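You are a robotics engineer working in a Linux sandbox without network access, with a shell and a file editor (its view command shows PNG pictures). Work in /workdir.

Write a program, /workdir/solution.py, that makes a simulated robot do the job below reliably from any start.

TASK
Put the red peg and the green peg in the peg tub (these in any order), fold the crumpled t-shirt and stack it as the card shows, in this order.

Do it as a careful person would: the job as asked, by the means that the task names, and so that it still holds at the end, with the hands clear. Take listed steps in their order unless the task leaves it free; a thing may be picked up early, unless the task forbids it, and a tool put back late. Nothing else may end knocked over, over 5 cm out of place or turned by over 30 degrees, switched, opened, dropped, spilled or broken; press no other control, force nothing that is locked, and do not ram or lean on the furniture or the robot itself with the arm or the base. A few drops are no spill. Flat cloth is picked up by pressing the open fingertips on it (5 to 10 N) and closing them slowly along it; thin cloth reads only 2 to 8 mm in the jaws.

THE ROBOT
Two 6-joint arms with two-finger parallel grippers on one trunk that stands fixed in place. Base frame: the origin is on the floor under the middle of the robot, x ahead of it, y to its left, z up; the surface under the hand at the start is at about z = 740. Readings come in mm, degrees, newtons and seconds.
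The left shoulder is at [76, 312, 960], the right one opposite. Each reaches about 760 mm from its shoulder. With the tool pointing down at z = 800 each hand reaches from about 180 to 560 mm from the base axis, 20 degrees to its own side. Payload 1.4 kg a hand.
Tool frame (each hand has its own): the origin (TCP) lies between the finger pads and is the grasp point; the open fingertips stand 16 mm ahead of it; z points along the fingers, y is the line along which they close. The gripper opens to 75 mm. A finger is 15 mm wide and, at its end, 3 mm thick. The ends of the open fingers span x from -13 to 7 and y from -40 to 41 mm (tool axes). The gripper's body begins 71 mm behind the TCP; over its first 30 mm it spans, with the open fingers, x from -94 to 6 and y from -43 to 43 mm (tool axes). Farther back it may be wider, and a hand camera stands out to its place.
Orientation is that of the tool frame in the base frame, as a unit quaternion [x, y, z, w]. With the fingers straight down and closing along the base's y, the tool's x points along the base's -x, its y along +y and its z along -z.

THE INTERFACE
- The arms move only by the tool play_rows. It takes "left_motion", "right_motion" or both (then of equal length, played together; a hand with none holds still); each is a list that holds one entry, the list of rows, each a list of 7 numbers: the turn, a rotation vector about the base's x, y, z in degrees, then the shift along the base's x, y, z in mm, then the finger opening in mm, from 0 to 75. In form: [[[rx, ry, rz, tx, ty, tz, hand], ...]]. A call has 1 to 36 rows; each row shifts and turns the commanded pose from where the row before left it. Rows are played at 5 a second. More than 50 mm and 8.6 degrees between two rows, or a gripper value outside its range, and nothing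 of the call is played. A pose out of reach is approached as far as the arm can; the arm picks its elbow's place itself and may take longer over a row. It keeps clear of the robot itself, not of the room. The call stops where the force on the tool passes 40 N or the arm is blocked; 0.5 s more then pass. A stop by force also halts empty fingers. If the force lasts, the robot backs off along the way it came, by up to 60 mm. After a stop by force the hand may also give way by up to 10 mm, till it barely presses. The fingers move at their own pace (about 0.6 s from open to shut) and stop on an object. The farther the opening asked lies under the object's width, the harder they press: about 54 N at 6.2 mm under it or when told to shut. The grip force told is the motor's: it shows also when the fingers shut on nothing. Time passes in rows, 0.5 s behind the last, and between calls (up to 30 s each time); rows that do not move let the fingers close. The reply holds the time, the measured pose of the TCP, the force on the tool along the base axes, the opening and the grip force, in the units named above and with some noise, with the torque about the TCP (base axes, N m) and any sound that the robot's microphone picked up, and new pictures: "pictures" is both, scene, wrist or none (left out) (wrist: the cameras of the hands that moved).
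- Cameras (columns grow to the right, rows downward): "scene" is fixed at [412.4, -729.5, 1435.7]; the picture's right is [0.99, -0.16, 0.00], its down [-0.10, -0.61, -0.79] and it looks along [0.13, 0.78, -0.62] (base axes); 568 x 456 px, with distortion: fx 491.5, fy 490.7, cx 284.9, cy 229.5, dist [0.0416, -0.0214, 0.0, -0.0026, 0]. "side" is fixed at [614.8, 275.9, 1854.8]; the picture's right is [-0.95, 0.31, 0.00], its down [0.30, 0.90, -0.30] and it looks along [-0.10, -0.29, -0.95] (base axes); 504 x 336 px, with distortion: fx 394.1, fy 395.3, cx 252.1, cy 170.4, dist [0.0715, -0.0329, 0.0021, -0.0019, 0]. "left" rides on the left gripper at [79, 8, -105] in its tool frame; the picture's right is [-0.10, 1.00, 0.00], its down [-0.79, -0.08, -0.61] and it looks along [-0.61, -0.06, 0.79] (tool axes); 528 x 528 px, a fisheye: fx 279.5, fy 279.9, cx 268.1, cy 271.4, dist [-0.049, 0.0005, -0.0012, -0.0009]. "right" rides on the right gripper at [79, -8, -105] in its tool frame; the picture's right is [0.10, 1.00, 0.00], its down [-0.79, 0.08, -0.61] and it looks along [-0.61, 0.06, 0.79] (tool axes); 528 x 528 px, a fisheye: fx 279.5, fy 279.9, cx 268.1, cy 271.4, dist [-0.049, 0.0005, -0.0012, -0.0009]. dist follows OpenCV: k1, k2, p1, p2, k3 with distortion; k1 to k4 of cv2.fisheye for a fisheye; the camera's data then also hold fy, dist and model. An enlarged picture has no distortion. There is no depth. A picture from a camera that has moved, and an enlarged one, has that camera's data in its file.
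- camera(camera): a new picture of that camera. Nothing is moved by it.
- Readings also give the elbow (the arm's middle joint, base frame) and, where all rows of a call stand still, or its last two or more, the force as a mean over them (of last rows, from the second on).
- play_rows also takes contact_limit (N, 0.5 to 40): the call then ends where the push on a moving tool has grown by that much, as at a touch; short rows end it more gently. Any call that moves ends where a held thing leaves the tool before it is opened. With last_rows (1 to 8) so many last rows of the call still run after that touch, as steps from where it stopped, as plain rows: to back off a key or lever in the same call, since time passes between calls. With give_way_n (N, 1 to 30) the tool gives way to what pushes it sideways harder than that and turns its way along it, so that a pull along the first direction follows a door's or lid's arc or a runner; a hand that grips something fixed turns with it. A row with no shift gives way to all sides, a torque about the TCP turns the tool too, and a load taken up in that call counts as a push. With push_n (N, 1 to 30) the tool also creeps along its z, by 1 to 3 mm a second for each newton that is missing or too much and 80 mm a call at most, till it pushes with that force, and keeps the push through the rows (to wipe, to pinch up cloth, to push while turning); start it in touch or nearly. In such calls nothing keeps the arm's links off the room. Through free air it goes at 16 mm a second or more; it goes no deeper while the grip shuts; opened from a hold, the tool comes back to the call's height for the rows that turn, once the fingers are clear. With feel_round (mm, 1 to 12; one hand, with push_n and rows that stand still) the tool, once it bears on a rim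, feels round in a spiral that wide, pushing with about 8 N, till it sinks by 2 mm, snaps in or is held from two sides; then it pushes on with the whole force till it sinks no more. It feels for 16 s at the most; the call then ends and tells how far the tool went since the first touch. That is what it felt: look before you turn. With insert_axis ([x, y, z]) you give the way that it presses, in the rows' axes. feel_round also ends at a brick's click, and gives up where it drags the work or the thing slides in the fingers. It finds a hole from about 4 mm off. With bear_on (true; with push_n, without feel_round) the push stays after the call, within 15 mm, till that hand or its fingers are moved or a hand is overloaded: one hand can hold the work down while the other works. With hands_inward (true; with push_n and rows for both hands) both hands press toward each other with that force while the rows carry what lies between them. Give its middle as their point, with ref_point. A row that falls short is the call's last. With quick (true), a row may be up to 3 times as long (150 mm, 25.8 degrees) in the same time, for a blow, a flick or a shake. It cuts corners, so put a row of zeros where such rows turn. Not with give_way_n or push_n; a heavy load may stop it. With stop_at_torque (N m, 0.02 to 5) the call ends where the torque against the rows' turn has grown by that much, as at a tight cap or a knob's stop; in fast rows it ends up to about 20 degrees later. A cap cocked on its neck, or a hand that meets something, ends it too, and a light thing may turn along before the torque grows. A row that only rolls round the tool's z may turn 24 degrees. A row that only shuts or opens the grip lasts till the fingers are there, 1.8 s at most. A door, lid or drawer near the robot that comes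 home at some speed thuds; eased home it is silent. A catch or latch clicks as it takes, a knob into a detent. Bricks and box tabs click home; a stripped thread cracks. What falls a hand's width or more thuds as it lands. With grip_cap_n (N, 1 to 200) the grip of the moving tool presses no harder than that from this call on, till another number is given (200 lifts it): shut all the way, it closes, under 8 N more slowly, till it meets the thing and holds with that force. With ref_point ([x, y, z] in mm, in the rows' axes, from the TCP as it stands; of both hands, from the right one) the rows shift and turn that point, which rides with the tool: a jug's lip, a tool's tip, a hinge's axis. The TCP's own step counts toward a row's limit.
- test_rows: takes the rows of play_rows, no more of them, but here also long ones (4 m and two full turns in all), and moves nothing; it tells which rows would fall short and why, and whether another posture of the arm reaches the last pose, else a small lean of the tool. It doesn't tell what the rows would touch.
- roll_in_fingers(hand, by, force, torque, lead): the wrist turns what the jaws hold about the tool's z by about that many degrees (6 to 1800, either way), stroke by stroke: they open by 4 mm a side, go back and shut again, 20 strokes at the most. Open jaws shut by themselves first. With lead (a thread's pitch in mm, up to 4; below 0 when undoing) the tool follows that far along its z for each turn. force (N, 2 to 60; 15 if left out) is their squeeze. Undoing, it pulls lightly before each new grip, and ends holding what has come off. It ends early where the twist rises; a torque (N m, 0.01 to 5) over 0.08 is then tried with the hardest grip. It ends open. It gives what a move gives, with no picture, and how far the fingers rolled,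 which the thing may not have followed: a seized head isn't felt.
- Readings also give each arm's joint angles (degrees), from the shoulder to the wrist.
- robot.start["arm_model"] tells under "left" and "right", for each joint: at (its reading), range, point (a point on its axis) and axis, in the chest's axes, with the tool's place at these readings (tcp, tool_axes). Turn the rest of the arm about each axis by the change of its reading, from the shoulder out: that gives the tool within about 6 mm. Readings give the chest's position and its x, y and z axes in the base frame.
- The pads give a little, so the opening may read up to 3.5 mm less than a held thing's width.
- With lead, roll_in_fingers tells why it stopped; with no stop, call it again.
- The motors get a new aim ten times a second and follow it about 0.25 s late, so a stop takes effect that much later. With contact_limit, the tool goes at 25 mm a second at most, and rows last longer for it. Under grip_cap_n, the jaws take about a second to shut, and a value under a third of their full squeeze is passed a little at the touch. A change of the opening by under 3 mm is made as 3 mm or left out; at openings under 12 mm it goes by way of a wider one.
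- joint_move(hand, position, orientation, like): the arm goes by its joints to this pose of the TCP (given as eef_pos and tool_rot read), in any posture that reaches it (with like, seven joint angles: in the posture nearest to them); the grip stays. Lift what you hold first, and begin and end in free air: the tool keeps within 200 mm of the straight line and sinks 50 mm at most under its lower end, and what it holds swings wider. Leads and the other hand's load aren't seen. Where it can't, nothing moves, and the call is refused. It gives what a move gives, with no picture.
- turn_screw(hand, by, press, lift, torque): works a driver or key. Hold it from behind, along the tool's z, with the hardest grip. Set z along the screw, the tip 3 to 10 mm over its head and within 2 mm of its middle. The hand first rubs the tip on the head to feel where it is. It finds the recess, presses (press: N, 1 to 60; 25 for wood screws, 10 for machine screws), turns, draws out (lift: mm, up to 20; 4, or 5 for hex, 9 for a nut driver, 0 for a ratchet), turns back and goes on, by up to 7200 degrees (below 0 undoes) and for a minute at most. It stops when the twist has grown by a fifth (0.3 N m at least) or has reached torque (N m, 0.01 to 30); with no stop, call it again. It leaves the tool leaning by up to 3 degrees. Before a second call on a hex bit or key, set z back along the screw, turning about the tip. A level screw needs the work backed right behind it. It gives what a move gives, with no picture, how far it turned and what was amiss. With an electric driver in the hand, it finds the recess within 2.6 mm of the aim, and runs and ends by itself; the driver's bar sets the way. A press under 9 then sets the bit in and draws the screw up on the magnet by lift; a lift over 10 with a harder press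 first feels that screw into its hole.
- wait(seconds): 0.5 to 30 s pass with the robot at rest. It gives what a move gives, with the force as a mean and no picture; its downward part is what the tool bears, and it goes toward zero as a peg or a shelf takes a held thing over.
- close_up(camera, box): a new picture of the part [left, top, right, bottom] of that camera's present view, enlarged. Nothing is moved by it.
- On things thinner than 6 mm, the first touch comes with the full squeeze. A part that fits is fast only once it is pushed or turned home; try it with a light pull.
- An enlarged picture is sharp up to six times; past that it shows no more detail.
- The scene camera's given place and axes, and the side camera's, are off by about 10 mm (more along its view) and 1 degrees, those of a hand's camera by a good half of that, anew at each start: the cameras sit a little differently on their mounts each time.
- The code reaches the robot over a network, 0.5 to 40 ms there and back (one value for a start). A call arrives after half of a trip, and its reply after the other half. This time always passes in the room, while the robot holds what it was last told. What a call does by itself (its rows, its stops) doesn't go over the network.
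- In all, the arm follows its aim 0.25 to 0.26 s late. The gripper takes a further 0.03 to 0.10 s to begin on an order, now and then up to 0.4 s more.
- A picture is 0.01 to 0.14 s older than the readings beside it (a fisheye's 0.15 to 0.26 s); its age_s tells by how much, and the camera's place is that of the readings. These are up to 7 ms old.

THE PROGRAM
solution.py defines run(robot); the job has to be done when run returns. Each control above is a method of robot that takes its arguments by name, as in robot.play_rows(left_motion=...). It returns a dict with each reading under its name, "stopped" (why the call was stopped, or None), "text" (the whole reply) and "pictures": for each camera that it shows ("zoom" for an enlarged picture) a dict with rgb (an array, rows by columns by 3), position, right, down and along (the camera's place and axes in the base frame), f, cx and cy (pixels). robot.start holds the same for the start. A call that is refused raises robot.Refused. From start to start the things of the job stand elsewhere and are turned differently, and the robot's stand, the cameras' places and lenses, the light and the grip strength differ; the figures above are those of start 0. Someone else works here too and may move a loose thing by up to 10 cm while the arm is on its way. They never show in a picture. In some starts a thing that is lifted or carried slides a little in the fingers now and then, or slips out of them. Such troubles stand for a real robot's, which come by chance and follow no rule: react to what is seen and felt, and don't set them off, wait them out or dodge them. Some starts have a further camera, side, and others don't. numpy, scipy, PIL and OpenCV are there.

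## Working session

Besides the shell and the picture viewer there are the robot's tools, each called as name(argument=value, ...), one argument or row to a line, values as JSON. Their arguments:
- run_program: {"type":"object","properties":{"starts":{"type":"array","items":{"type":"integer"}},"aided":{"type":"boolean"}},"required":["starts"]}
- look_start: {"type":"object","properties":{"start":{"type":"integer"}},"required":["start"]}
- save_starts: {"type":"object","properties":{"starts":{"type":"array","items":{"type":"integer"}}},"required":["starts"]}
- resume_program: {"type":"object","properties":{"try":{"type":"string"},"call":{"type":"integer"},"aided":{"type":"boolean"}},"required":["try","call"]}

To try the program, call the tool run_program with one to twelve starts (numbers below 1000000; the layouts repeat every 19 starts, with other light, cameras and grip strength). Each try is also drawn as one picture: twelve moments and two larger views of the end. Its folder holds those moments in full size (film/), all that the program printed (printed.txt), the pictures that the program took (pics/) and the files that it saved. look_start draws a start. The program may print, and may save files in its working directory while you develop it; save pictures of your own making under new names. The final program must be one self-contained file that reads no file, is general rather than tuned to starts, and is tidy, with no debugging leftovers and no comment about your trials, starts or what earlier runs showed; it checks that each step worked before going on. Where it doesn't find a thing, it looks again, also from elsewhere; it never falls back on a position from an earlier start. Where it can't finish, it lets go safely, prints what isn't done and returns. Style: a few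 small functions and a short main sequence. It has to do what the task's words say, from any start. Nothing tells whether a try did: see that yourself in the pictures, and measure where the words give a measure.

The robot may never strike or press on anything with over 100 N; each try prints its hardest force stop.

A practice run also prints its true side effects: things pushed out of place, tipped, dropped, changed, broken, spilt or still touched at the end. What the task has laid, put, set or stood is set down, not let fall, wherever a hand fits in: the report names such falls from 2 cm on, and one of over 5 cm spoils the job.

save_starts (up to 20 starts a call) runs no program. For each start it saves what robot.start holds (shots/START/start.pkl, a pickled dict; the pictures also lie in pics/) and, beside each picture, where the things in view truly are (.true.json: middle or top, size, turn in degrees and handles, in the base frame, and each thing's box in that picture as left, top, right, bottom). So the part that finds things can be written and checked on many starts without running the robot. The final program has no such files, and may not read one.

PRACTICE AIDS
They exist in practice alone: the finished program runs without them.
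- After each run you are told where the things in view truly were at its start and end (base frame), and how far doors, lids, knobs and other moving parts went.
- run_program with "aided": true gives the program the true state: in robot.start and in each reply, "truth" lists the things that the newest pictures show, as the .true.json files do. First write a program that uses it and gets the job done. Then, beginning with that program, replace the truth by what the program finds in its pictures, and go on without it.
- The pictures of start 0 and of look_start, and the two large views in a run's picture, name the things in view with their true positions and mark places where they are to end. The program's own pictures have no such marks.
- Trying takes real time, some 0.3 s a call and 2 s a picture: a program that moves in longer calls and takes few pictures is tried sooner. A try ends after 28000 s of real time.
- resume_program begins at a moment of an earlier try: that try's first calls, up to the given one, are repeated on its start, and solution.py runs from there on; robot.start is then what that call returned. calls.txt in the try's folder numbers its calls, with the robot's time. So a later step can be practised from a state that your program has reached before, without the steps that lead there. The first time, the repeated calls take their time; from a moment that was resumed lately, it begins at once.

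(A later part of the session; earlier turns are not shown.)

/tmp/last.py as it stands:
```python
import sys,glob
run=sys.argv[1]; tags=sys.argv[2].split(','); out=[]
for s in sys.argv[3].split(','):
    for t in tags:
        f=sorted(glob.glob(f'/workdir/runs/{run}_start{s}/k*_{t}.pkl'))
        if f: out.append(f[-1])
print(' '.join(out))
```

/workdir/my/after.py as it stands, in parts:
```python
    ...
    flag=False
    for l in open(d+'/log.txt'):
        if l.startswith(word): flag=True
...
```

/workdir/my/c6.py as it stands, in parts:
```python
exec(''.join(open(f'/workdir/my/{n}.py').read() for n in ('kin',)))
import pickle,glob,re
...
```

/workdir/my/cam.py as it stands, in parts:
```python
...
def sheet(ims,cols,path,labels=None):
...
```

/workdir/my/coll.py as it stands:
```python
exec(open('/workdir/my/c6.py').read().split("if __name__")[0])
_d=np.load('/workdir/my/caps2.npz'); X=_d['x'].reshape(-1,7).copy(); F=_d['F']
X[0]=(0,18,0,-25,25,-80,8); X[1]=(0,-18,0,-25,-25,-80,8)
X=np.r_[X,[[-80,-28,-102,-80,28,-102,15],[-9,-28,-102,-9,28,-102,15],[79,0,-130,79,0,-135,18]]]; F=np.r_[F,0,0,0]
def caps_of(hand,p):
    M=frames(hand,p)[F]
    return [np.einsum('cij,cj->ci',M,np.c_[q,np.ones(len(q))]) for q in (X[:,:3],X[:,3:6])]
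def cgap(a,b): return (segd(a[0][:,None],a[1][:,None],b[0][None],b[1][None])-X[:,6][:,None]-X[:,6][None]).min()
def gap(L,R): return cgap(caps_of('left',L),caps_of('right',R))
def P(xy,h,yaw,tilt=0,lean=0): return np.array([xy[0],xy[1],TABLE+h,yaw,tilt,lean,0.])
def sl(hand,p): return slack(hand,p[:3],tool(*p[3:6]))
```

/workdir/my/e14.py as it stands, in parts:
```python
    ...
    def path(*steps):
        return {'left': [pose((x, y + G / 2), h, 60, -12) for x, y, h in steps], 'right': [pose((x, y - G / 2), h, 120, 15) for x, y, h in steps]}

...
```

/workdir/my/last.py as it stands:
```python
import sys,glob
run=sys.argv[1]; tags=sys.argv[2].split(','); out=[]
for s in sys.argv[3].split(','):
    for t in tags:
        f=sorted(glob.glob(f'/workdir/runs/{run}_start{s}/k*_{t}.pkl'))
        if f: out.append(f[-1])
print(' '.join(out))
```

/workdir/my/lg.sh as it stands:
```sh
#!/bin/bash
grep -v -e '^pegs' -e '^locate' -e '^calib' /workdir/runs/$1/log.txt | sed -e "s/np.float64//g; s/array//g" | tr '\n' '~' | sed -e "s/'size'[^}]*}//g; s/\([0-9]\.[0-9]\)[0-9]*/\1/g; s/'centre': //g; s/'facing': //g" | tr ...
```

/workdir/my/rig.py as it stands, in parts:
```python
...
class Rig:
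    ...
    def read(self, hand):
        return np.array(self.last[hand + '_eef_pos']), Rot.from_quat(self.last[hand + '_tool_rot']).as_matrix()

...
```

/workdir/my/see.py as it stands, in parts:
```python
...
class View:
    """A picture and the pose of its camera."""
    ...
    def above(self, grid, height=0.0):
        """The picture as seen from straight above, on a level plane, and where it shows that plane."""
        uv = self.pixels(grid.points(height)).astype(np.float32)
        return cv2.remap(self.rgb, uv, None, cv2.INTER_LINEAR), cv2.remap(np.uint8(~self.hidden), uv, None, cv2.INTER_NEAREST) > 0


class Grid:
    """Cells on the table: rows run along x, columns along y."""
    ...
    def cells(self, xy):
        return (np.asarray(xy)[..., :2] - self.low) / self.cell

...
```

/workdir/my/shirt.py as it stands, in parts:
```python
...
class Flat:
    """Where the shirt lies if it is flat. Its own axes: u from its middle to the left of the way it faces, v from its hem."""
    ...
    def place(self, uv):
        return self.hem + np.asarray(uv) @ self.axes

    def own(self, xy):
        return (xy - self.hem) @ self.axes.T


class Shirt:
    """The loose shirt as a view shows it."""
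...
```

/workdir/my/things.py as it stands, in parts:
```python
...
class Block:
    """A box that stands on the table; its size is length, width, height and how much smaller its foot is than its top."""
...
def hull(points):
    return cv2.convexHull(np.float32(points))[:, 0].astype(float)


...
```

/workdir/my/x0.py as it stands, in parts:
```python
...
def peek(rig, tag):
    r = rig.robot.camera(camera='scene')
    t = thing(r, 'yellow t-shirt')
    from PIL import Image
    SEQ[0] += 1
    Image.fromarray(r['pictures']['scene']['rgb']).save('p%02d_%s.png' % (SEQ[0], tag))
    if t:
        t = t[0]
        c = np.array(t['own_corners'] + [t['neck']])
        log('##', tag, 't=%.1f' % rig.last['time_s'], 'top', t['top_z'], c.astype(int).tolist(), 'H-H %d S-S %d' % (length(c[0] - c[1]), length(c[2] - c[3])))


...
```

View /workdir/my/a.png

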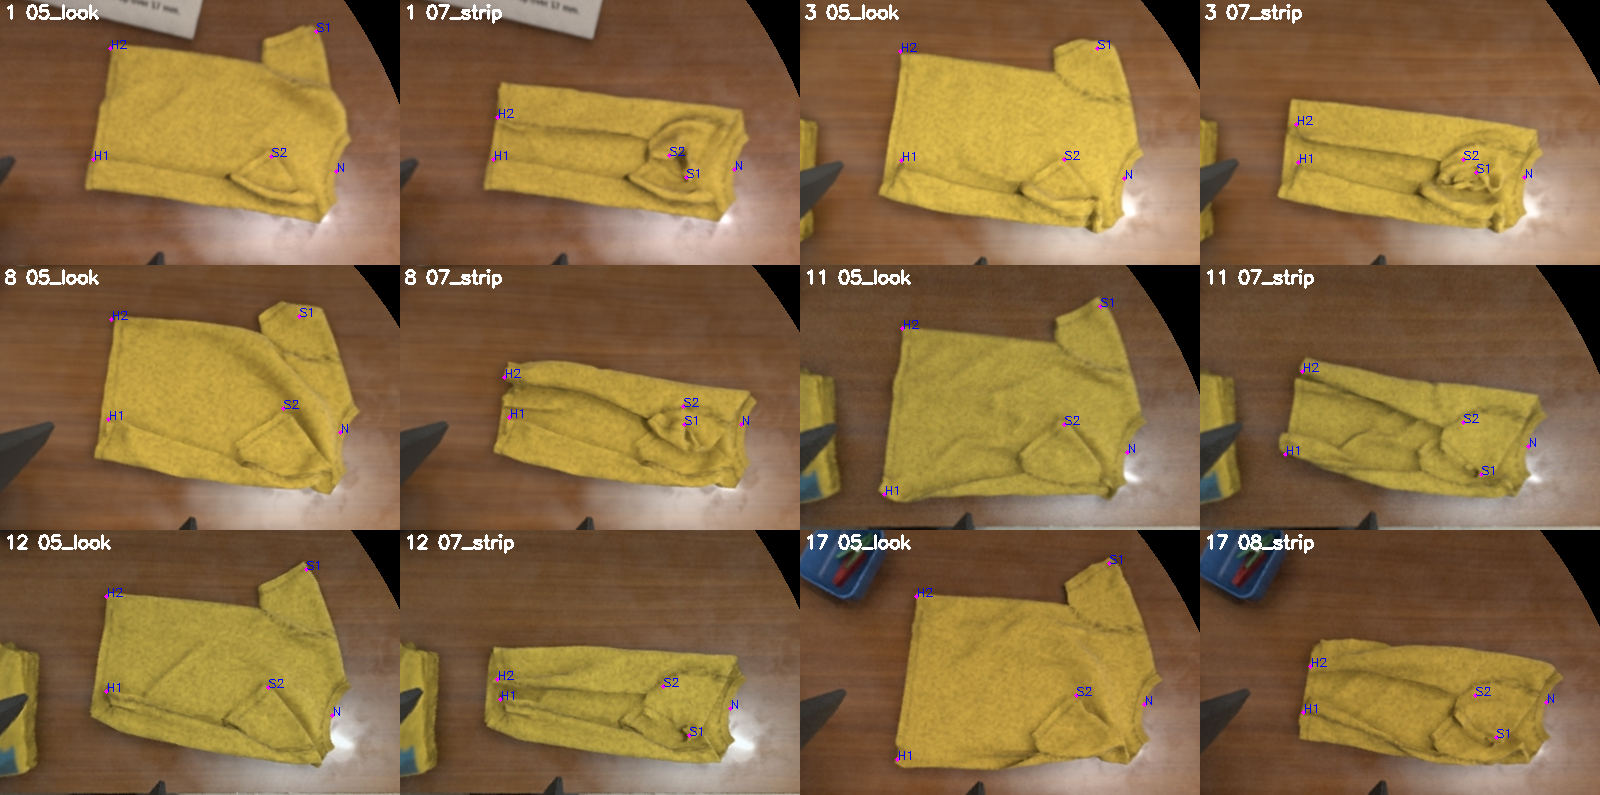

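```bash
cd /workdir; H=15 G="(240,-330),(560,40)" python3 my/show.py 1.0 4 $(python3 my/last.py 037 packet 1,3,8,11,12,17,0,2,4,6,7,15); for s in 1 3 8 11 12 17 0 2 4 6 7 15; do echo "$s $(my/lg.sh 037_start$s 400| grep '^half\|^packet\|^far' | sed "s/'left'//;s/'right'//" | tr '\n' ' ')"; done
```

```text
1 far {: (-87.5), : (96.4)} 240 half {: ([-81.3,  12.7]), : ([80.4,  2.5])} [-20.2 171.9] [ 380.7 -314.5  -99.7] [368.3 -75.7 -92.5] 0.0 10 204 packet ((377.5, -190.4), (221.6, 221.1), 81.0) 
3 far {: (-96.1), : (87.8)} 227 half {: ([-82.6,  10.9]), : ([63.9,  1.1])} [  5.3 156.3] [ 366.7 -302.3  -98.9] [382.6 -74.6 -94.6] 0.0 5 206 packet ((359.6, -202.7), (230.6, 216.9), 78.6) 
8 far {: (-98.2), : (85.7)} 217 half {: ([-69.4,   7.6]), : ([65.9,  8.7])} [ -6.7 183.1] [ 374.5 -326.2  -98. ] [340.2 -70.9 -90.2] 0.0 -5 207 packet ((340.1, -198.7), (202.6, 218.0), 10.0) 
11 far {: (-88.9), : (95.0)} 251 half {: ([-41.2,   2.5]), : ([94. , 13.9])} [-13.3 165.7] [ 354.5 -305.1  -97.7] [338.2 -66.5 -98.8] 0.0 -25 207 packet ((311.0, -191.0), (206.0, 230.0), 90.0) 
12 far {: (-97.5), : (86.4)} 244 half {: ([-61.6,   8.1]), : ([57.4, -1.3])} [ 16.9 164.6] [ 356.4 -313.1  -96.4] [373.6 -77.  -94.6] 0.0 -1 204 packet ((354.2, -195.2), (229.1, 206.2), 85.3) 
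17 far {: (-96.4), : (87.5)} 252 half {: ([-83.4,  12.3]), : ([62.2, 17. ])} [ 27.4 194.4] [ 357.  -332.7  -96. ] [388.2 -74.6 -93. ] 0.0 2 208 packet ((371.9, -179.7), (212.6, 242.3), 79.6) 
0 far {: (-87.0), : (96.9)} 224 half {: ([-44.6,   6.2]), : ([81.8,  5.4])} [-17.9 147.9] [ 365.  -290.4  -98.1] [ 357.3 -102.7  -94.8] 0.1 -9 183 packet ((351.0, -191.0), (210.0, 226.0), 90.0) 
2 far {: (-92.5), : (91.4)} 235 half {: ([-51.3,  11.3]), : ([88.3, 10.8])} [-22.2 187.5] [ 368.2 -334.   -98.6] [358.2 -90.4 -83.8] 0.0 -15 196 packet ((373.4, -199.7), (212.7, 225.8), 2.2) 
4 far {: (-98.7), : (85.2)} 219 half {: ([-62.6,  20.6]), : ([64.5, 22.5])} [ -2.3 201.3] [ 366.1 -330.2  -99. ] [345.6 -60.4 -93.7] 0.0 -9 205 packet ((328.4, -168.7), (186.0, 232.8), 2.4) 
6 far {: (-104.8), : (80.0)} 223 half {: ([-80.5,  11. ]), : ([70.8,  4.8])} [-19.  191.2] [ 381.2 -333.7 -100.5] [387.9 -88.5 -92.1] 0.0 -10 202 packet ((377.9, -196.1), (230.7, 236.4), 87.9) 
7 far {: (-103.8), : (80.1)} 230 half {: ([-53.1,   9.7]), : ([57.3,  0.6])} [ 28.7 173.2] [ 360.2 -321.   -91.1] [369.3 -92.  -86.3] 0.0 -11 199 packet ((366.8, -198.3), (187.8, 213.9), 2.6) 
15 far {: (-97.3), : (86.6)} 236 half {: ([-47.3,  20.7]), : ([61.4,  4.9])} [ 61.4 187.4] [ 336.8 -327.8  -87.1] [379.3 -75.2 -88.4] 0.0 -9 201 packet ((384.0, -186.0), (221.5, 206.9), 83.9) 
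```

View /workdir/my/a.png

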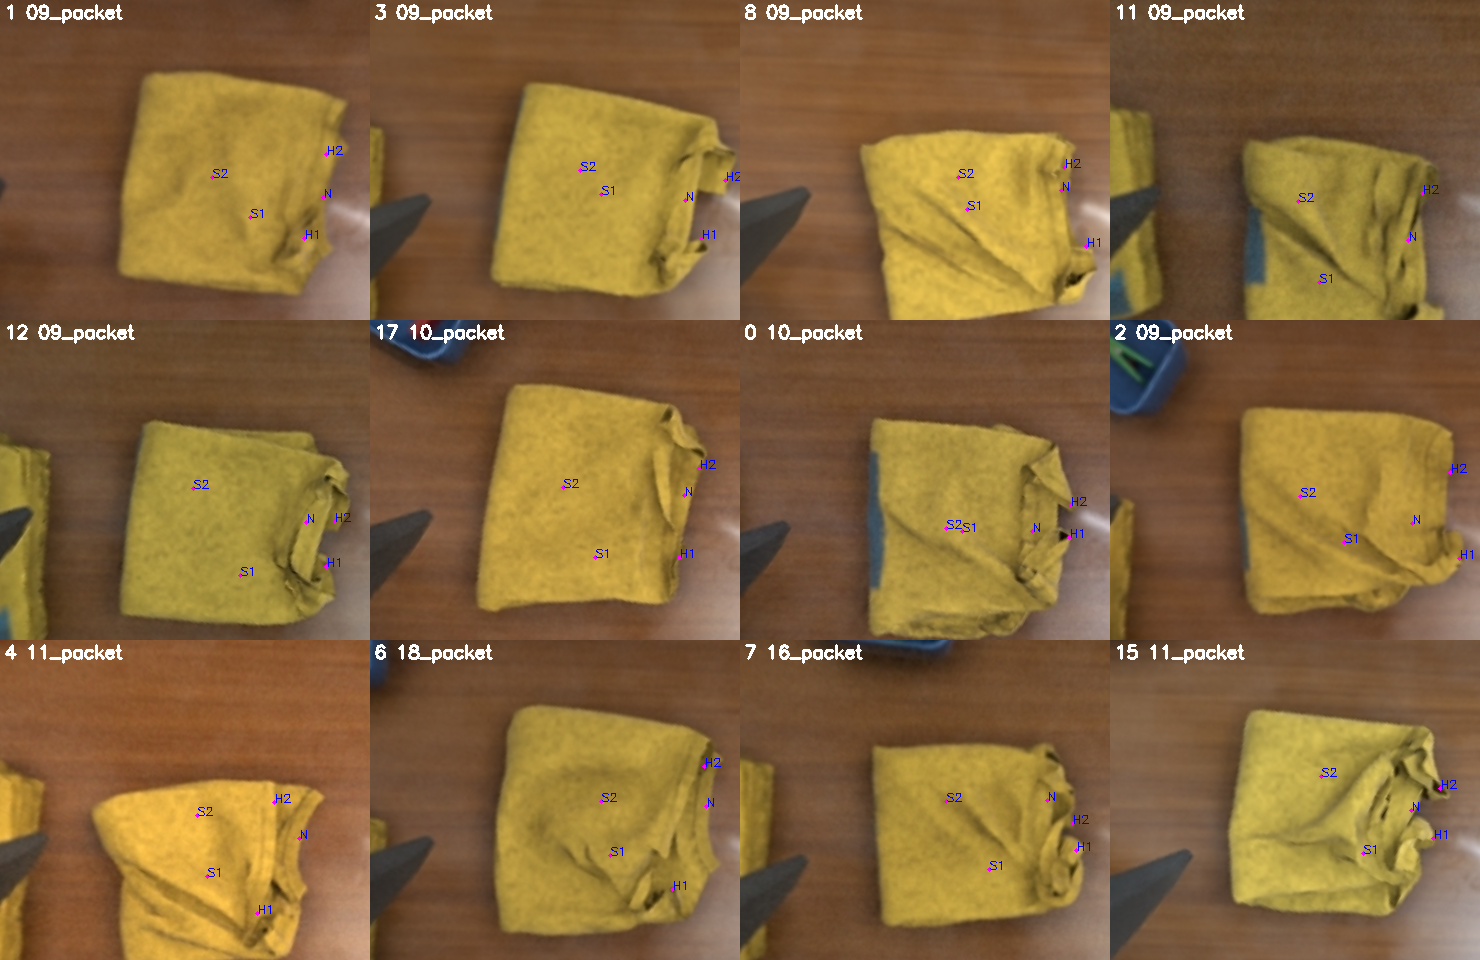

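```bash
cd /workdir; cat > /tmp/dr.py <<'E'
import sys,glob,pickle,re
exec(''.join(open(f'/workdir/my/{n}.py').read() for n in ('kin','see','rig','things','shirt')))
def log(*a): pass
sys.path.insert(0,'/workdir/my'); import cam
def load(f):
    d=pickle.load(open(f,'rb')); v=View.__new__(View); vars(v).update(d['view']); return d,v,[Block(b['centre'],b['facing'],b['size']) for b in d['blocks']]
G=Grid((200,-400),(560,100),1.3); ims=[];names=[]
for s in sys.argv[2].split(','):
    R=f'/workdir/runs/{sys.argv[1]}_start{s}'
    d,v,bl=load(sorted(glob.glob(R+'/k*_drawn.pkl'))[-1]); ds,vs,_=load(sorted(glob.glob(R+'/k*_strip.pkl'))[-1])
    line=[l for l in open(R+'/log.txt') if l.startswith('half')][-1]
    arrs=[np.array(a.replace(',',' ').split(),float) for a in re.findall(r'\[([^\]]*)\]',line)]
    flat,now=Flat(arrs[3]),Flat(arrs[4]); strip=Shirt(vs,bl); outline=flat.own(hull(strip.places))
    im=np.ascontiguousarray(v.above(G,3)[0][::-1,::-1]); px=lambda q:tuple(np.int32(np.array(G.shape)-1-G.cells(q))[::-1].tolist())
    cv2.polylines(im,[np.array([px(q) for q in now.place(outline)])],True,(0,255,255),1)
    t=d['truth']
    if t:
      for n,q in zip(('H1','H2','S1','S2','N'),t['own_corners']+[t['neck']]):
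        cv2.circle(im,px(q),2,(255,0,255),-1); cv2.putText(im,n,px(q),0,.4,(0,0,255),1)
    for h,a in d['state']['aim'].items(): cv2.drawMarker(im,px(a[:2]),(255,255,255),0,8)
    ims.append(im); names.append(s)
cam.sheet(ims,4,'/workdir/my/a.png',names)
E
cp /tmp/dr.py my/dr.py; python3 my/dr.py 037 1,3,12,17,8,11,4,2
```

```text
(no output)
```

View /workdir/my/a.png

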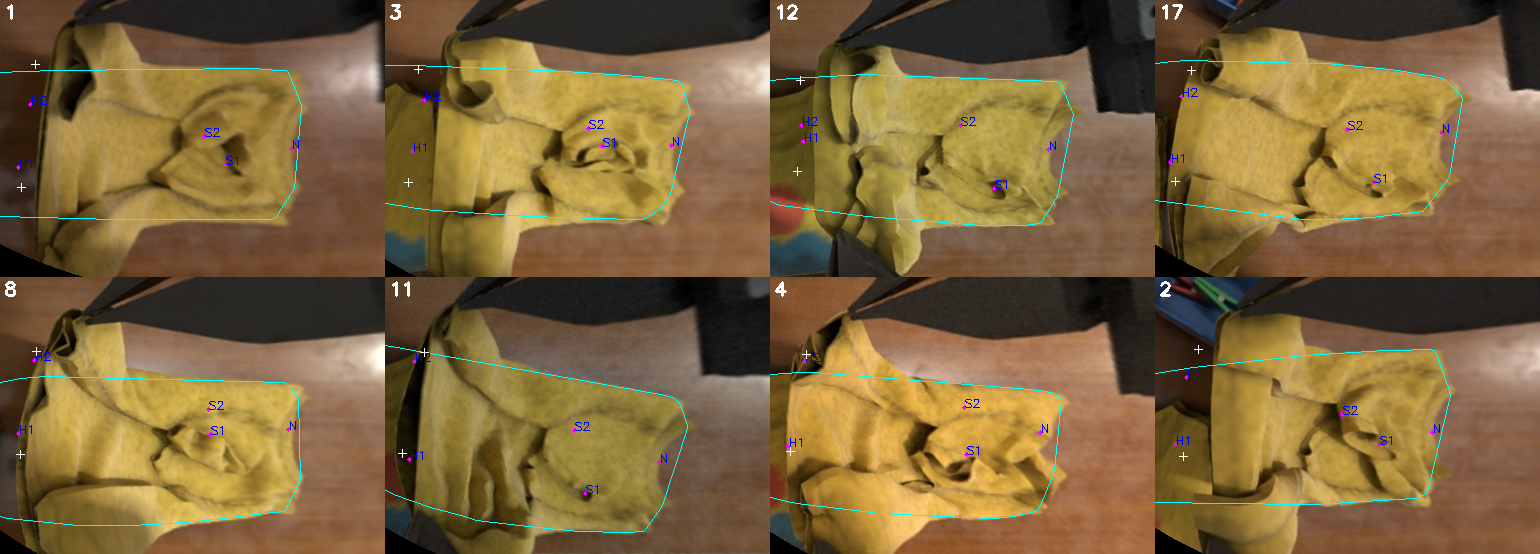

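```bash
cd /workdir; F=""; for s in 1 3 12 17 8 11 4 2; do a=($(ls runs/037_start$s/k*_strip.pkl)); F="$F ${a[0]} ${a[1]}"; done; H=6 G="(240,-560),(600,-60)" python3 my/show.py 1.3 4 $F; for s in 1 3 12 17 8 11 4 2; do echo "$s $(my/lg.sh 037_start$s 400| grep '^strip' | sed 's/.*\]\]//' | tr '\n' ' ') $(my/lg.sh 037_start$s 400| grep -m1 '^strip' | sed 's/.*\], \[//; s/\]\].*//')"; done
```

```text
1  right 158 50  left -99 -2   82, 155, 141, 121, 98, 91, 96, 101, 105, 105
3  right 153 59  left -95 -3   62, 153, 138, 112, 88, 83, 81, 87, 89, 89
12  right 155 61  left -76 -5   90, 155, 133, 99, 90, 86, 87, 87, 88, 88
17  right 131 34  left -139 -2   115, 123, 109, 95, 90, 83, 86, 84, 84, 83
8  right 120 8  left -82 -4   119, 108, 96, 89, 81, 80, 78, 78, 78, 79
11  right 103 8  left -132 4   108, 101, 97, 93, 89, 91, 92, 94, 95, 96
4  right 119 10  left -75 8   121, 110, 100, 91, 83, 75, 71, 72, 74, 77
2  right 100 12  left -145 6   101, 99, 100, 99, 98, 97, 93, 91, 93, 90
```

View /workdir/my/a.png

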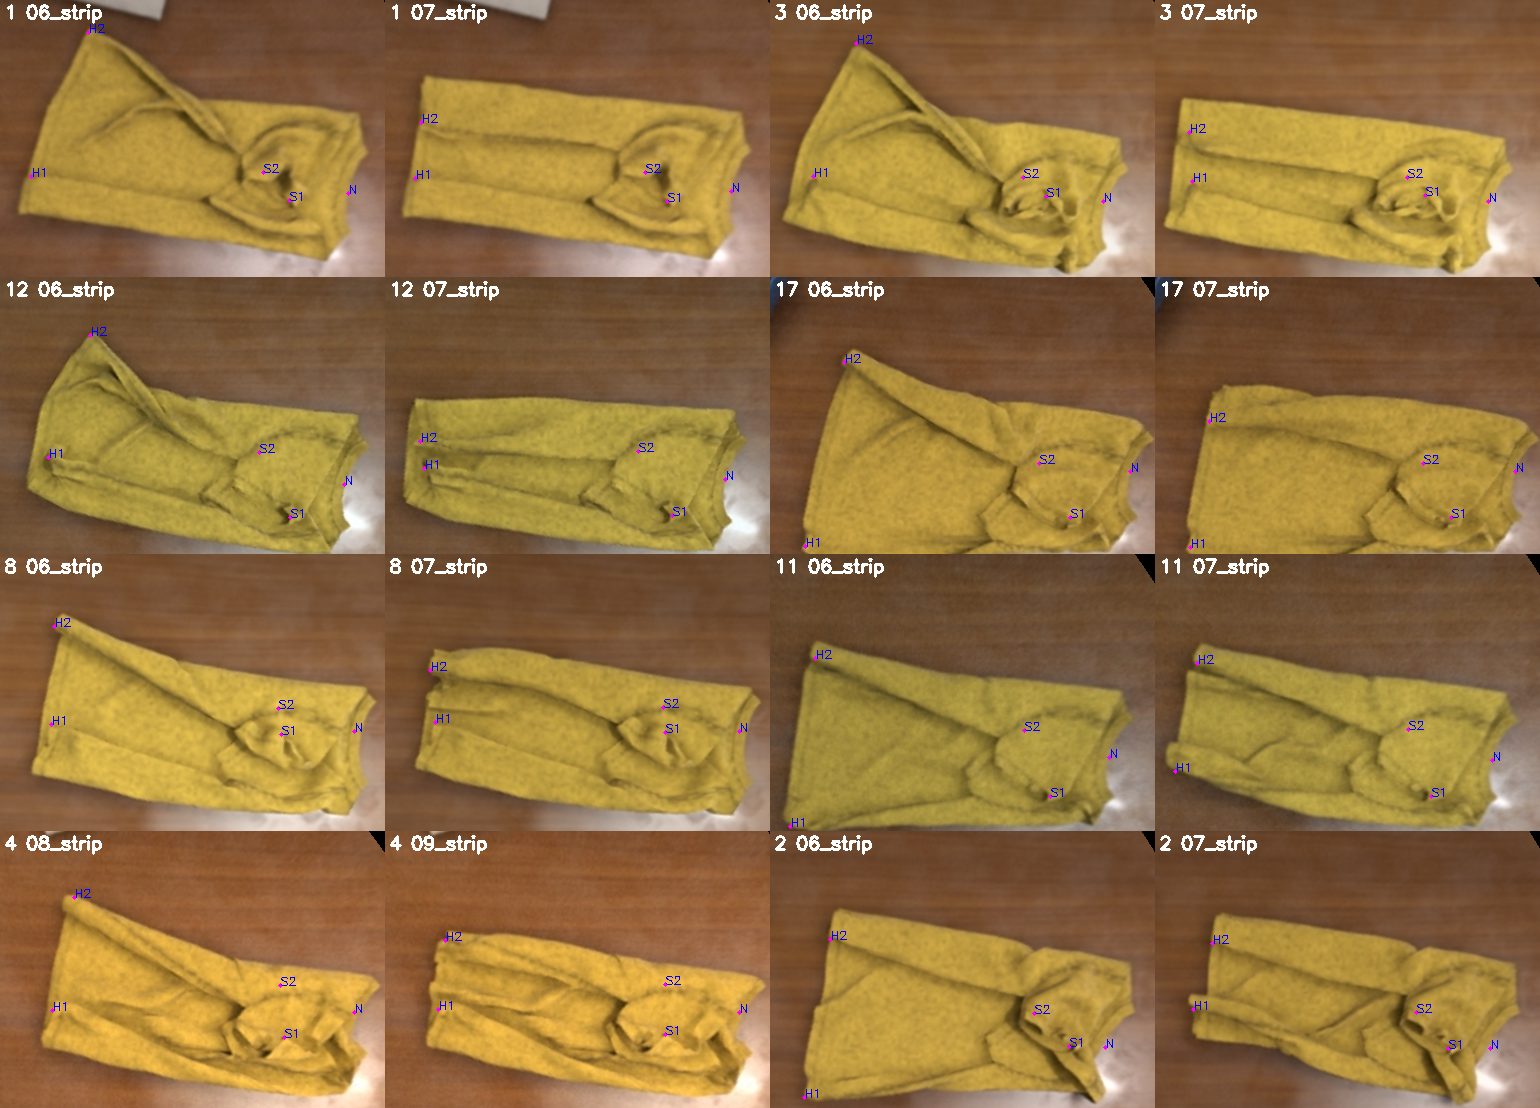

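```bash
cd /workdir; F=""; for s in 8 11 4 17 0 6 7 15; do a=($(ls runs/037_start$s/k*_strip.pkl)); F="$F ${a[0]}"; my/lg.sh 037_start$s 400 | grep -B12 -m1 '^## .*strip' | grep '^##\|^pinch\|^far' | cut -c1-200; done; H=6 G="(330,-330),(580,-80)" python3 my/show.py 0.65 4 $F
```

```text
## 5 look t=164.5 open 0.7 top 771.0 [[376, -126, 749], [546, -131, 742], [551, -451, 741], [395, -424, 750], [354, -520, 742]]
far {'left': (-98.2), 'right': (85.7)} 217
pinch {'right': ([ 567.4, -464.9,  740. ,   92. ,    0. ,    0. ,   30. ])}
## 6 strip t=177.3 open 0.5 top 774.0 [[377, -128, 749], [504, -131, 762], [364, -427, 757], [398, -423, 748], [368, -522, 742]]
## 5 look t=163.6 open 0.7 top 766.0 [[248, -85, 749], [531, -116, 742], [568, -453, 741], [367, -391, 752], [320, -498, 742]]
far {'left': (-88.9), 'right': (95.0)} 251
pinch {'right': ([ 581.3, -447. ,  740. ,   94.2,   -5. ,    0. ,   30. ])}
## 6 strip t=176.7 open 0.5 top 768.0 [[244, -87, 742], [463, -120, 747], [283, -426, 768], [370, -391, 745], [334, -502, 742]]
pinch {'right': ([ 558.6, -472.4,  740. ,   80.9,    0. ,    0. ,   30. ])}
pinch {'right': ([ 552.6, -471.8,  740. ,   80.8,    0. ,    0. ,   42. ])}
## 8 strip t=225.9 open 0.4 top 785.0 [[366, -129, 748], [512, -158, 751], [331, -431, 767], [398, -426, 745], [363, -521, 742]]
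## 5 look t=162.5 open 0.8 top 766.0 [[249, -107, 746], [526, -140, 742], [582, -468, 751], [358, -412, 750], [343, -528, 742]]
far {'left': (-96.4), 'right': (87.5)} 252
pinch {'right': ([ 589.4, -468.3,  740. ,   92.4,  -15. ,    0. ,   30. ])}
## 6 strip t=175.4 open 0.5 top 773.0 [[249, -107, 745], [488, -157, 760], [286, -451, 756], [357, -411, 746], [346, -530, 742]]
## 5 look t=172.7 open 0.6 top 788.0 [[279, -110, 769], [544, -98, 747], [557, -417, 741], [374, -387, 776], [319, -418, 743]]
far {'left': (-87.0), 'right': (96.9)} 224
pinch {'right': ([ 564.6, -430.4,  740. ,   85.5,    0. ,    0. ,   30. ])}
## 6 strip t=185.9 open 0.5 top 792.0 [[279, -110, 769], [508, -101, 758], [353, -394, 786], [358, -392, 761], [316, -419, 742]]
## 13 look t=394.5 open 0.8 top 769.0 [[271, -95, 745], [558, -150, 742], [563, -482, 745], [369, -422, 765], [353, -523, 746]]
far {'left': (-104.8), 'right': (80.0)} 223
pinch {'right': ([ 573.4, -481.5,  740. ,   90.5,   -5. ,    0. ,   30. ])}
## 14 strip t=407.3 open 0.5 top 776.0 [[272, -95, 745], [491, -138, 758], [317, -432, 759], [371, -423, 751], [354, -528, 742]]
## 12 look t=308.5 open 0.6 top 771.0 [[363, -146, 751], [519, -119, 752], [584, -440, 743], [379, -404, 751], [362, -505, 743]]
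far {'left': (-103.8), 'right': (80.1)} 230
pinch {'right': ([ 581.1, -435.6,  740. ,   95.4,    0. ,    0. ,   30. ])}
## 13 strip t=321.3 open 0.4 top 774.0 [[368, -152, 751], [481, -146, 754], [310, -444, 763], [384, -401, 745], [374, -502, 742]]
## 7 look t=202.2 open 0.6 top 780.0 [[359, -136, 754], [465, -117, 742], [581, -449, 751], [382, -413, 749], [351, -508, 742]]
far {'left': (-97.3), 'right': (86.6)} 236
pinch {'right': ([ 570.9, -426.4,  740. ,   96.1,    0. ,    0. ,   30. ])}
## 8 strip t=215.0 open 0.4 top 780.0 [[359, -138, 754], [472, -157, 742], [306, -458, 775], [383, -414, 746], [354, -507, 742]]
```

View /workdir/my/a.png

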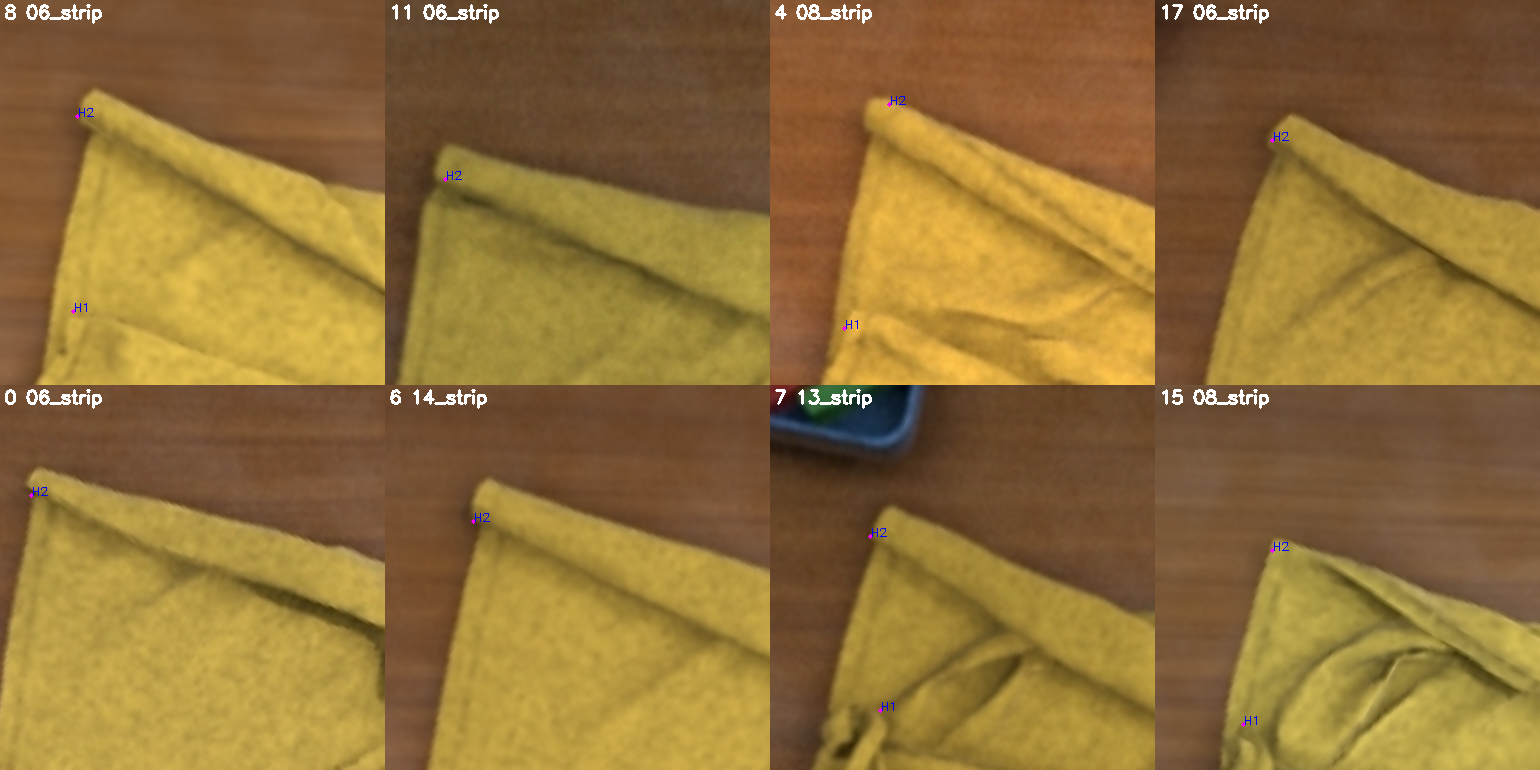

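```bash
cd /workdir; tail -5 runs/039_start3/log.txt | cut -c1-900; head -1 runs/039_start3/log.txt; ls runs/039_start3 runs/038_start3; python3 - <<'E'
import pickle,numpy as np
d=pickle.load(open('/workdir/runs/038_start3/k03_held.pkl','rb')); print(d['state']['aim'], d['truth'])
E
H=60 G="(130,-110),(480,240)" python3 my/show.py 0.6 2 'runs/039_start3/k*_end.pkl'; cp my/a.png /tmp/a1.png;  H=15 G="(220,-380),(570,-30)" python3 my/show.py 0.6 2 'runs/038_start3/k*_packet.pkl'; python3 -c "
from PIL import Image
a,b=Image.open('/tmp/a1.png'),Image.open('/workdir/my/a.png'); w=a.height
c=Image.new('RGB',(2*w+10,w)); c.paste(a.crop((0,0,w,w)),(0,0)); c.paste(b.crop((0,0,w,w)),(w+10,0)); c.save('/workdir/my/a.png')"
```

```text
  [244.2|220] l [ 419  137 1042] e[11 -2  2  0 -1  0] F[-6  3 -6] w75.2 f0
locate 71 [-0.1  0.7  0.2 -1.6 -1.1 -0.1] 0.23
locate 74 [-0.2  0.6  0.2 -1.5 -0.7 -1.3] 0.19
## 9 end t=245.2 open 0.3 top 820.0 [[405, 189, 801], [431, 75, 789], [349, 135, 786], [340, 114, 796], [436, 137, 789]]
[{'name': 'yellow t-shirt', 'centre': [326.0, 130.0, 795.0], 'corners': [[404.0, 230.0, 794.0], [221.0, 218.0, 796.0], [249.0, 23.0, 800.0], [457.0, 58.0, 797.0]], 'top_z': 820.0, 'own_corners': [[405.0, 189.0, 801.0], [431.0, 75.0, 789.0], [349.0, 135.0, 786.0], [340.0, 114.0, 796.0]], 'lies_open': 0.3, 'neck': [436.0, 137.0, 789.0]}]
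[332.8 128.7] 4.5190972712331146
runs/038_start3:
calls.txt
film
film.png
k01_drawn.pkl
k02_packet.pkl
k03_held.pkl
log.txt
p04_h80.png
p05_h140.png
p06_h175.png
p07_h260.png
p08_hang.png
p09_hang.png
p10_hang.png
pics
printed.txt
rig.pkl
solution.py

runs/039_start3:
calls.txt
film
film.png
k09_end.pkl
log.txt
p01_g0.png
p02_g1.png
p03_g2.png
p04_g3.png
p05_g4.png
p06_g5.png
p07_g6.png
p08_end.png
pics
printed.txt
rig.pkl
solution.py
{'left': array([299.89949494, -79.89949494, 743.19026014,  48.        ,
         8.        ,  -6.        ,   0.        ]), 'right': array([ 484.10050506, -115.89949494,  742.88797872,  110.        ,
         24.        ,    0.        ,    0.        ])} {'name': 'yellow t-shirt', 'centre': [384.0, -174.0, 751.0], 'corners': [[295.0, -89.0, 741.0], [288.0, -241.0, 747.0], [455.0, -286.0, 750.0], [490.0, -100.0, 741.0]], 'top_z': 791.0, 'own_corners': [[341.0, -273.0, 757.0], [396.0, -299.0, 742.0], [383.0, -185.0, 764.0], [405.0, -166.0, 745.0]], 'lies_open': 0.27, 'neck': [374.0, -270.0, 742.0]}
```

View /workdir/my/a.png

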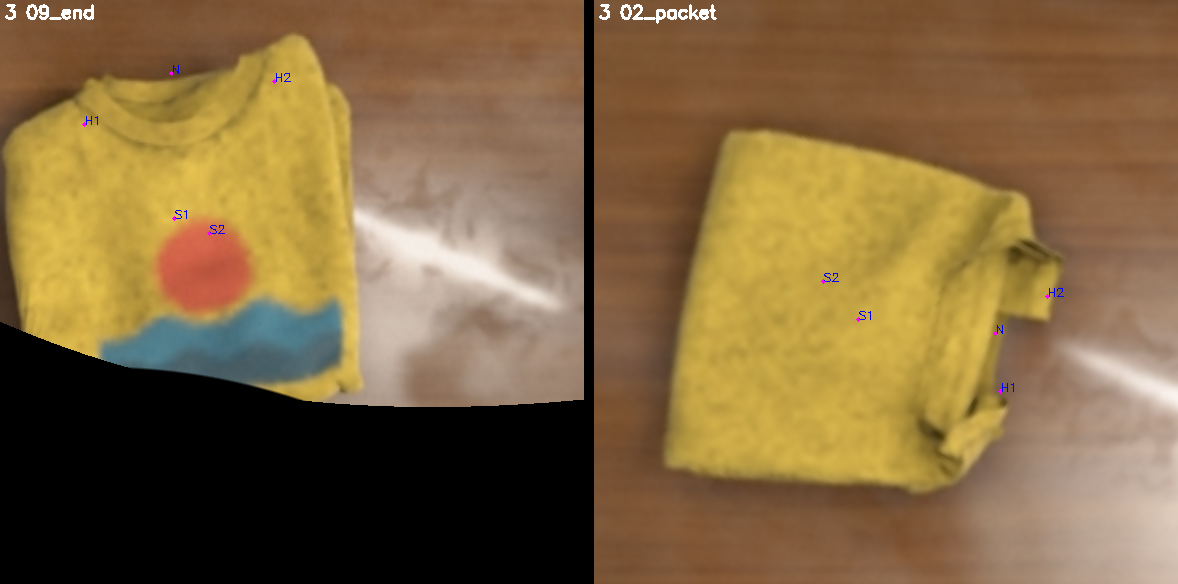

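```bash
cd /workdir; for s in 8 11 17 4 3 12 1; do t=$(grep -B6 -m1 '^far' runs/037_start$s/log.txt | grep '^##' | sed 's/.*t=\([0-9.]*\).*/\1/'); k=$(ls runs/037_start$s/k*_look.pkl | tail -1); echo "$s $t $k"; awk -v t=$t '{ for(i=1;i<=NF;i++) if ($i+0>=t-0.7 && $i+0<=t+0.5 && i<5 && i>1) {print; break} }' runs/037_start$s/calls.txt | cut -c1-100; done; head -3 runs/037_start8/calls.txt | cut -c1-200; python3 - <<'E'
import json,glob
for s in range(19):
    t=json.load(open(glob.glob(f'/workdir/shots/{s}/pics/*scene.true.json')[0]))
    t=t if isinstance(t,list) else t.get('things',t)
    if s==0: print([x for x in t if 'tee' in x['name'] or 'pile' in x['name'] or 'shirt' in x['name']])
    print(s,[(x['name'][:10],x.get('centre') or x.get('middle') or x.get('top'),x.get('turn')) for x in t if 'tee' in x['name'] or 'tub' in x['name']])
E
```

```text
8 164.5 runs/037_start8/k05_look.pkl
103 164.5 s wait
104 164.5 s camera
105 164.7 s camera
106 164.8 s test_rows
11 163.6 runs/037_start11/k05_look.pkl
103 163.6 s wait
104 163.6 s camera
105 163.8 s camera
106 163.9 s test_rows
17 162.5 runs/037_start17/k05_look.pkl
104 162.5 s wait
105 162.6 s camera
106 162.7 s camera
107 162.8 s test_rows
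4 208.3 runs/037_start4/k07_look.pkl
130 208.3 s wait
131 208.3 s camera
132 208.5 s camera
133 208.6 s test_rows
3 172.0 runs/037_start3/k05_look.pkl
107 172.0 s wait
108 172.0 s camera
109 172.2 s camera
110 172.3 s test_rows
12 165.5 runs/037_start12/k05_look.pkl
103 165.5 s wait
104 165.5 s camera
105 165.7 s camera
106 165.8 s test_rows
1 180.0 runs/037_start1/k05_look.pkl
106 180.0 s wait
107 180.1 s camera
108 180.2 s camera
109 180.3 s test_rows
1 3.4 s play_rows
2 4.9 s play_rows
3 4.9 s camera
[{'name': 'yellow t-shirt', 'centre': [423.0, -103.0, 768.0], 'corners': [[378.0, 10.0, 777.0], [330.0, -125.0, 749.0], [464.0, -195.0, 769.0], [511.0, -120.0, 763.0]], 'top_z': 821.0, 'own_corners': [[411.0, -158.0, 741.0], [335.0, -71.0, 742.0], [332.0, -78.0, 742.0], [473.0, -118.0, 741.0]], 'lies_open': 0.19, 'neck': [469.0, -44.0, 745.0], 'box': [178, 261, 282, 353]}, {'name': 'folded yellow t-shirt', 'centre': [338.0, 155.0, 771.0], 'size': [189.0, 229.0, 21.0], 'yaw': -91.0, 'tilt': 0, 'foot_top_z': [761.0, 782.0], 'box': [127, 196, 233, 255]}, {'name': 'folded yellow t-shirt', 'centre': [348.0, 145.0, 750.0], 'size': [189.0, 229.0, 21.0], 'yaw': -93.0, 'tilt': 0, 'foot_top_z': [738.0, 762.0], 'box': [131, 211, 236, 264]}]
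0 [('peg tub', [612.0, 145.0, 744.0], None), ('peg tub', [612.0, 145.0, 762.0], None)]
1 [('peg tub', [602.0, 241.0, 744.0], None)]
2 [('peg tub', [523.0, 34.0, 744.0], None), ('peg tub', [523.0, 34.0, 762.0], None)]
3 [('peg tub', [607.0, 151.0, 744.0], None)]
4 [('peg tub', [638.0, 106.0, 744.0], None)]
5 [('peg tub', [659.0, 115.0, 744.0], None)]
6 [('peg tub', [558.0, 88.0, 744.0], None), ('peg tub', [558.0, 88.0, 762.0], None)]
7 [('peg tub', [588.0, -114.0, 744.0], None), ('peg tub', [588.0, -114.0, 762.0], None)]
8 [('peg tub', [655.0, 145.0, 744.0], None)]
9 [('peg tub', [297.0, 492.0, 744.0], None), ('peg tub', [297.0, 492.0, 762.0], None)]
10 [('peg tub', [606.0, -23.0, 744.0], None), ('peg tub', [606.0, -23.0, 762.0], None)]
11 [('peg tub', [624.0, 158.0, 744.0], None)]
12 [('peg tub', [690.0, 37.0, 744.0], None)]
13 [('peg tub', [564.0, 155.0, 744.0], None), ('peg tub', [564.0, 155.0, 762.0], None)]
14 [('peg tub', [651.0, 265.0, 744.0], None)]
15 [('peg tub', [617.0, 52.0, 744.0], None), ('peg tub', [617.0, 52.0, 762.0], None)]
16 [('peg tub', [601.0, 369.0, 744.0], None)]
17 [('peg tub', [583.0, -26.0, 744.0], None), ('peg tub', [583.0, -26.0, 762.0], None)]
18 [('peg tub', [669.0, 175.0, 744.0], None)]
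```

```bash
cd /workdir; cat my/mock.py
```

```text
"""python3 my/mock.py 'expr' view-globs... : dry run of solution.py pieces with saved views"""
import sys,glob,pickle,os
os.makedirs('/tmp/mock_start16',exist_ok=True); os.chdir('/tmp/mock_start16'); os.system('rm -f *')
C={}; exec(open("/workdir/my/coll.py").read(),C)
exec(open('/workdir/solution.py').read())
def view_of(d):
    v=View.__new__(View); vars(v).update(d); return v
files=[f for p in sys.argv[2:] for f in sorted(glob.glob('/workdir/'+p))]
class Mock:
    def __init__(s):
        s.start=pickle.load(open('/workdir/shots/16/start.pkl','rb')); s.r=dict(s.start); s.t=0
    def play_rows(s,left_motion=None,right_motion=None,**k):
        r=s.r=dict(s.r,stopped=None,text=''); n=len((left_motion or right_motion)[0]); worst=99; where=None
        assert not(left_motion and right_motion) or len(left_motion[0])==len(right_motion[0])
        for i in range(n):
            P={}
            for h,m in (('left',left_motion),('right',right_motion)):
                if m:
                    row=np.array(m[0][i]); lim=3 if k.get('quick') else 1
                    assert length(row[:3])<=8.6*lim and length(row[3:6])<=50*lim and 0<=row[6]<=75,(h,row)
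                    r[h+'_eef_pos']=np.array(r[h+'_eef_pos'])+row[3:6]; r[h+'_tool_rot']=(Rot.from_rotvec(row[:3],degrees=True)*Rot.from_quat(r[h+'_tool_rot'])).as_quat(); r[h+'_grip_width']=max(row[6],WIDTH)
                R=Rot.from_quat(r[h+'_tool_rot']).as_matrix(); tip=r[h+'_eef_pos']+R@TIP
                if m and slack(h,tip,R)<0: r['text']+=' SLACK %s %d %s %.0f'%(h,i,np.int32(tip),slack(h,tip,R))
                y,t,l=Rot.from_matrix(R@tool(0)).as_euler('ZYX',degrees=True); P[h]=np.r_[tip,y,-t,l,0]
            g=C['gap'](P['left'],P['right']); where=(i,np.int32(P['left']),np.int32(P['right'])) if g<worst else where; worst=min(worst,g)
        if worst<32: r['text']+=' GAP %.0f %s %s %s'%(worst,*where)
        s.t+=n/5+.5; r['time_s']=s.t; return r
    def test_rows(s,**k):
        kept,t=dict(s.r),s.t; r=s.play_rows(**k,quick=True); s.r,s.t=kept,t
        return {'text':'fall short' if 'GAP -' in r['text'] else 'ok'}
    def wait(s,seconds): s.t+=seconds; return s.r
    def camera(s,camera): return {}
WIDTH=3
class Done(Exception): pass
def look(self,hand):
    if not files: raise Done
    d=pickle.load(open(files.pop(0),'rb')); return view_of(d['view'])
Rig.look=look; keep=lambda *a,**k:None
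robot=Mock(); rig=Rig(robot); rig.dash(PARK)
blocks=[Block((335,381),3,PILE),Block((601,369),-85,TUB)]
try: exec(sys.argv[1])
except Done: pass
```

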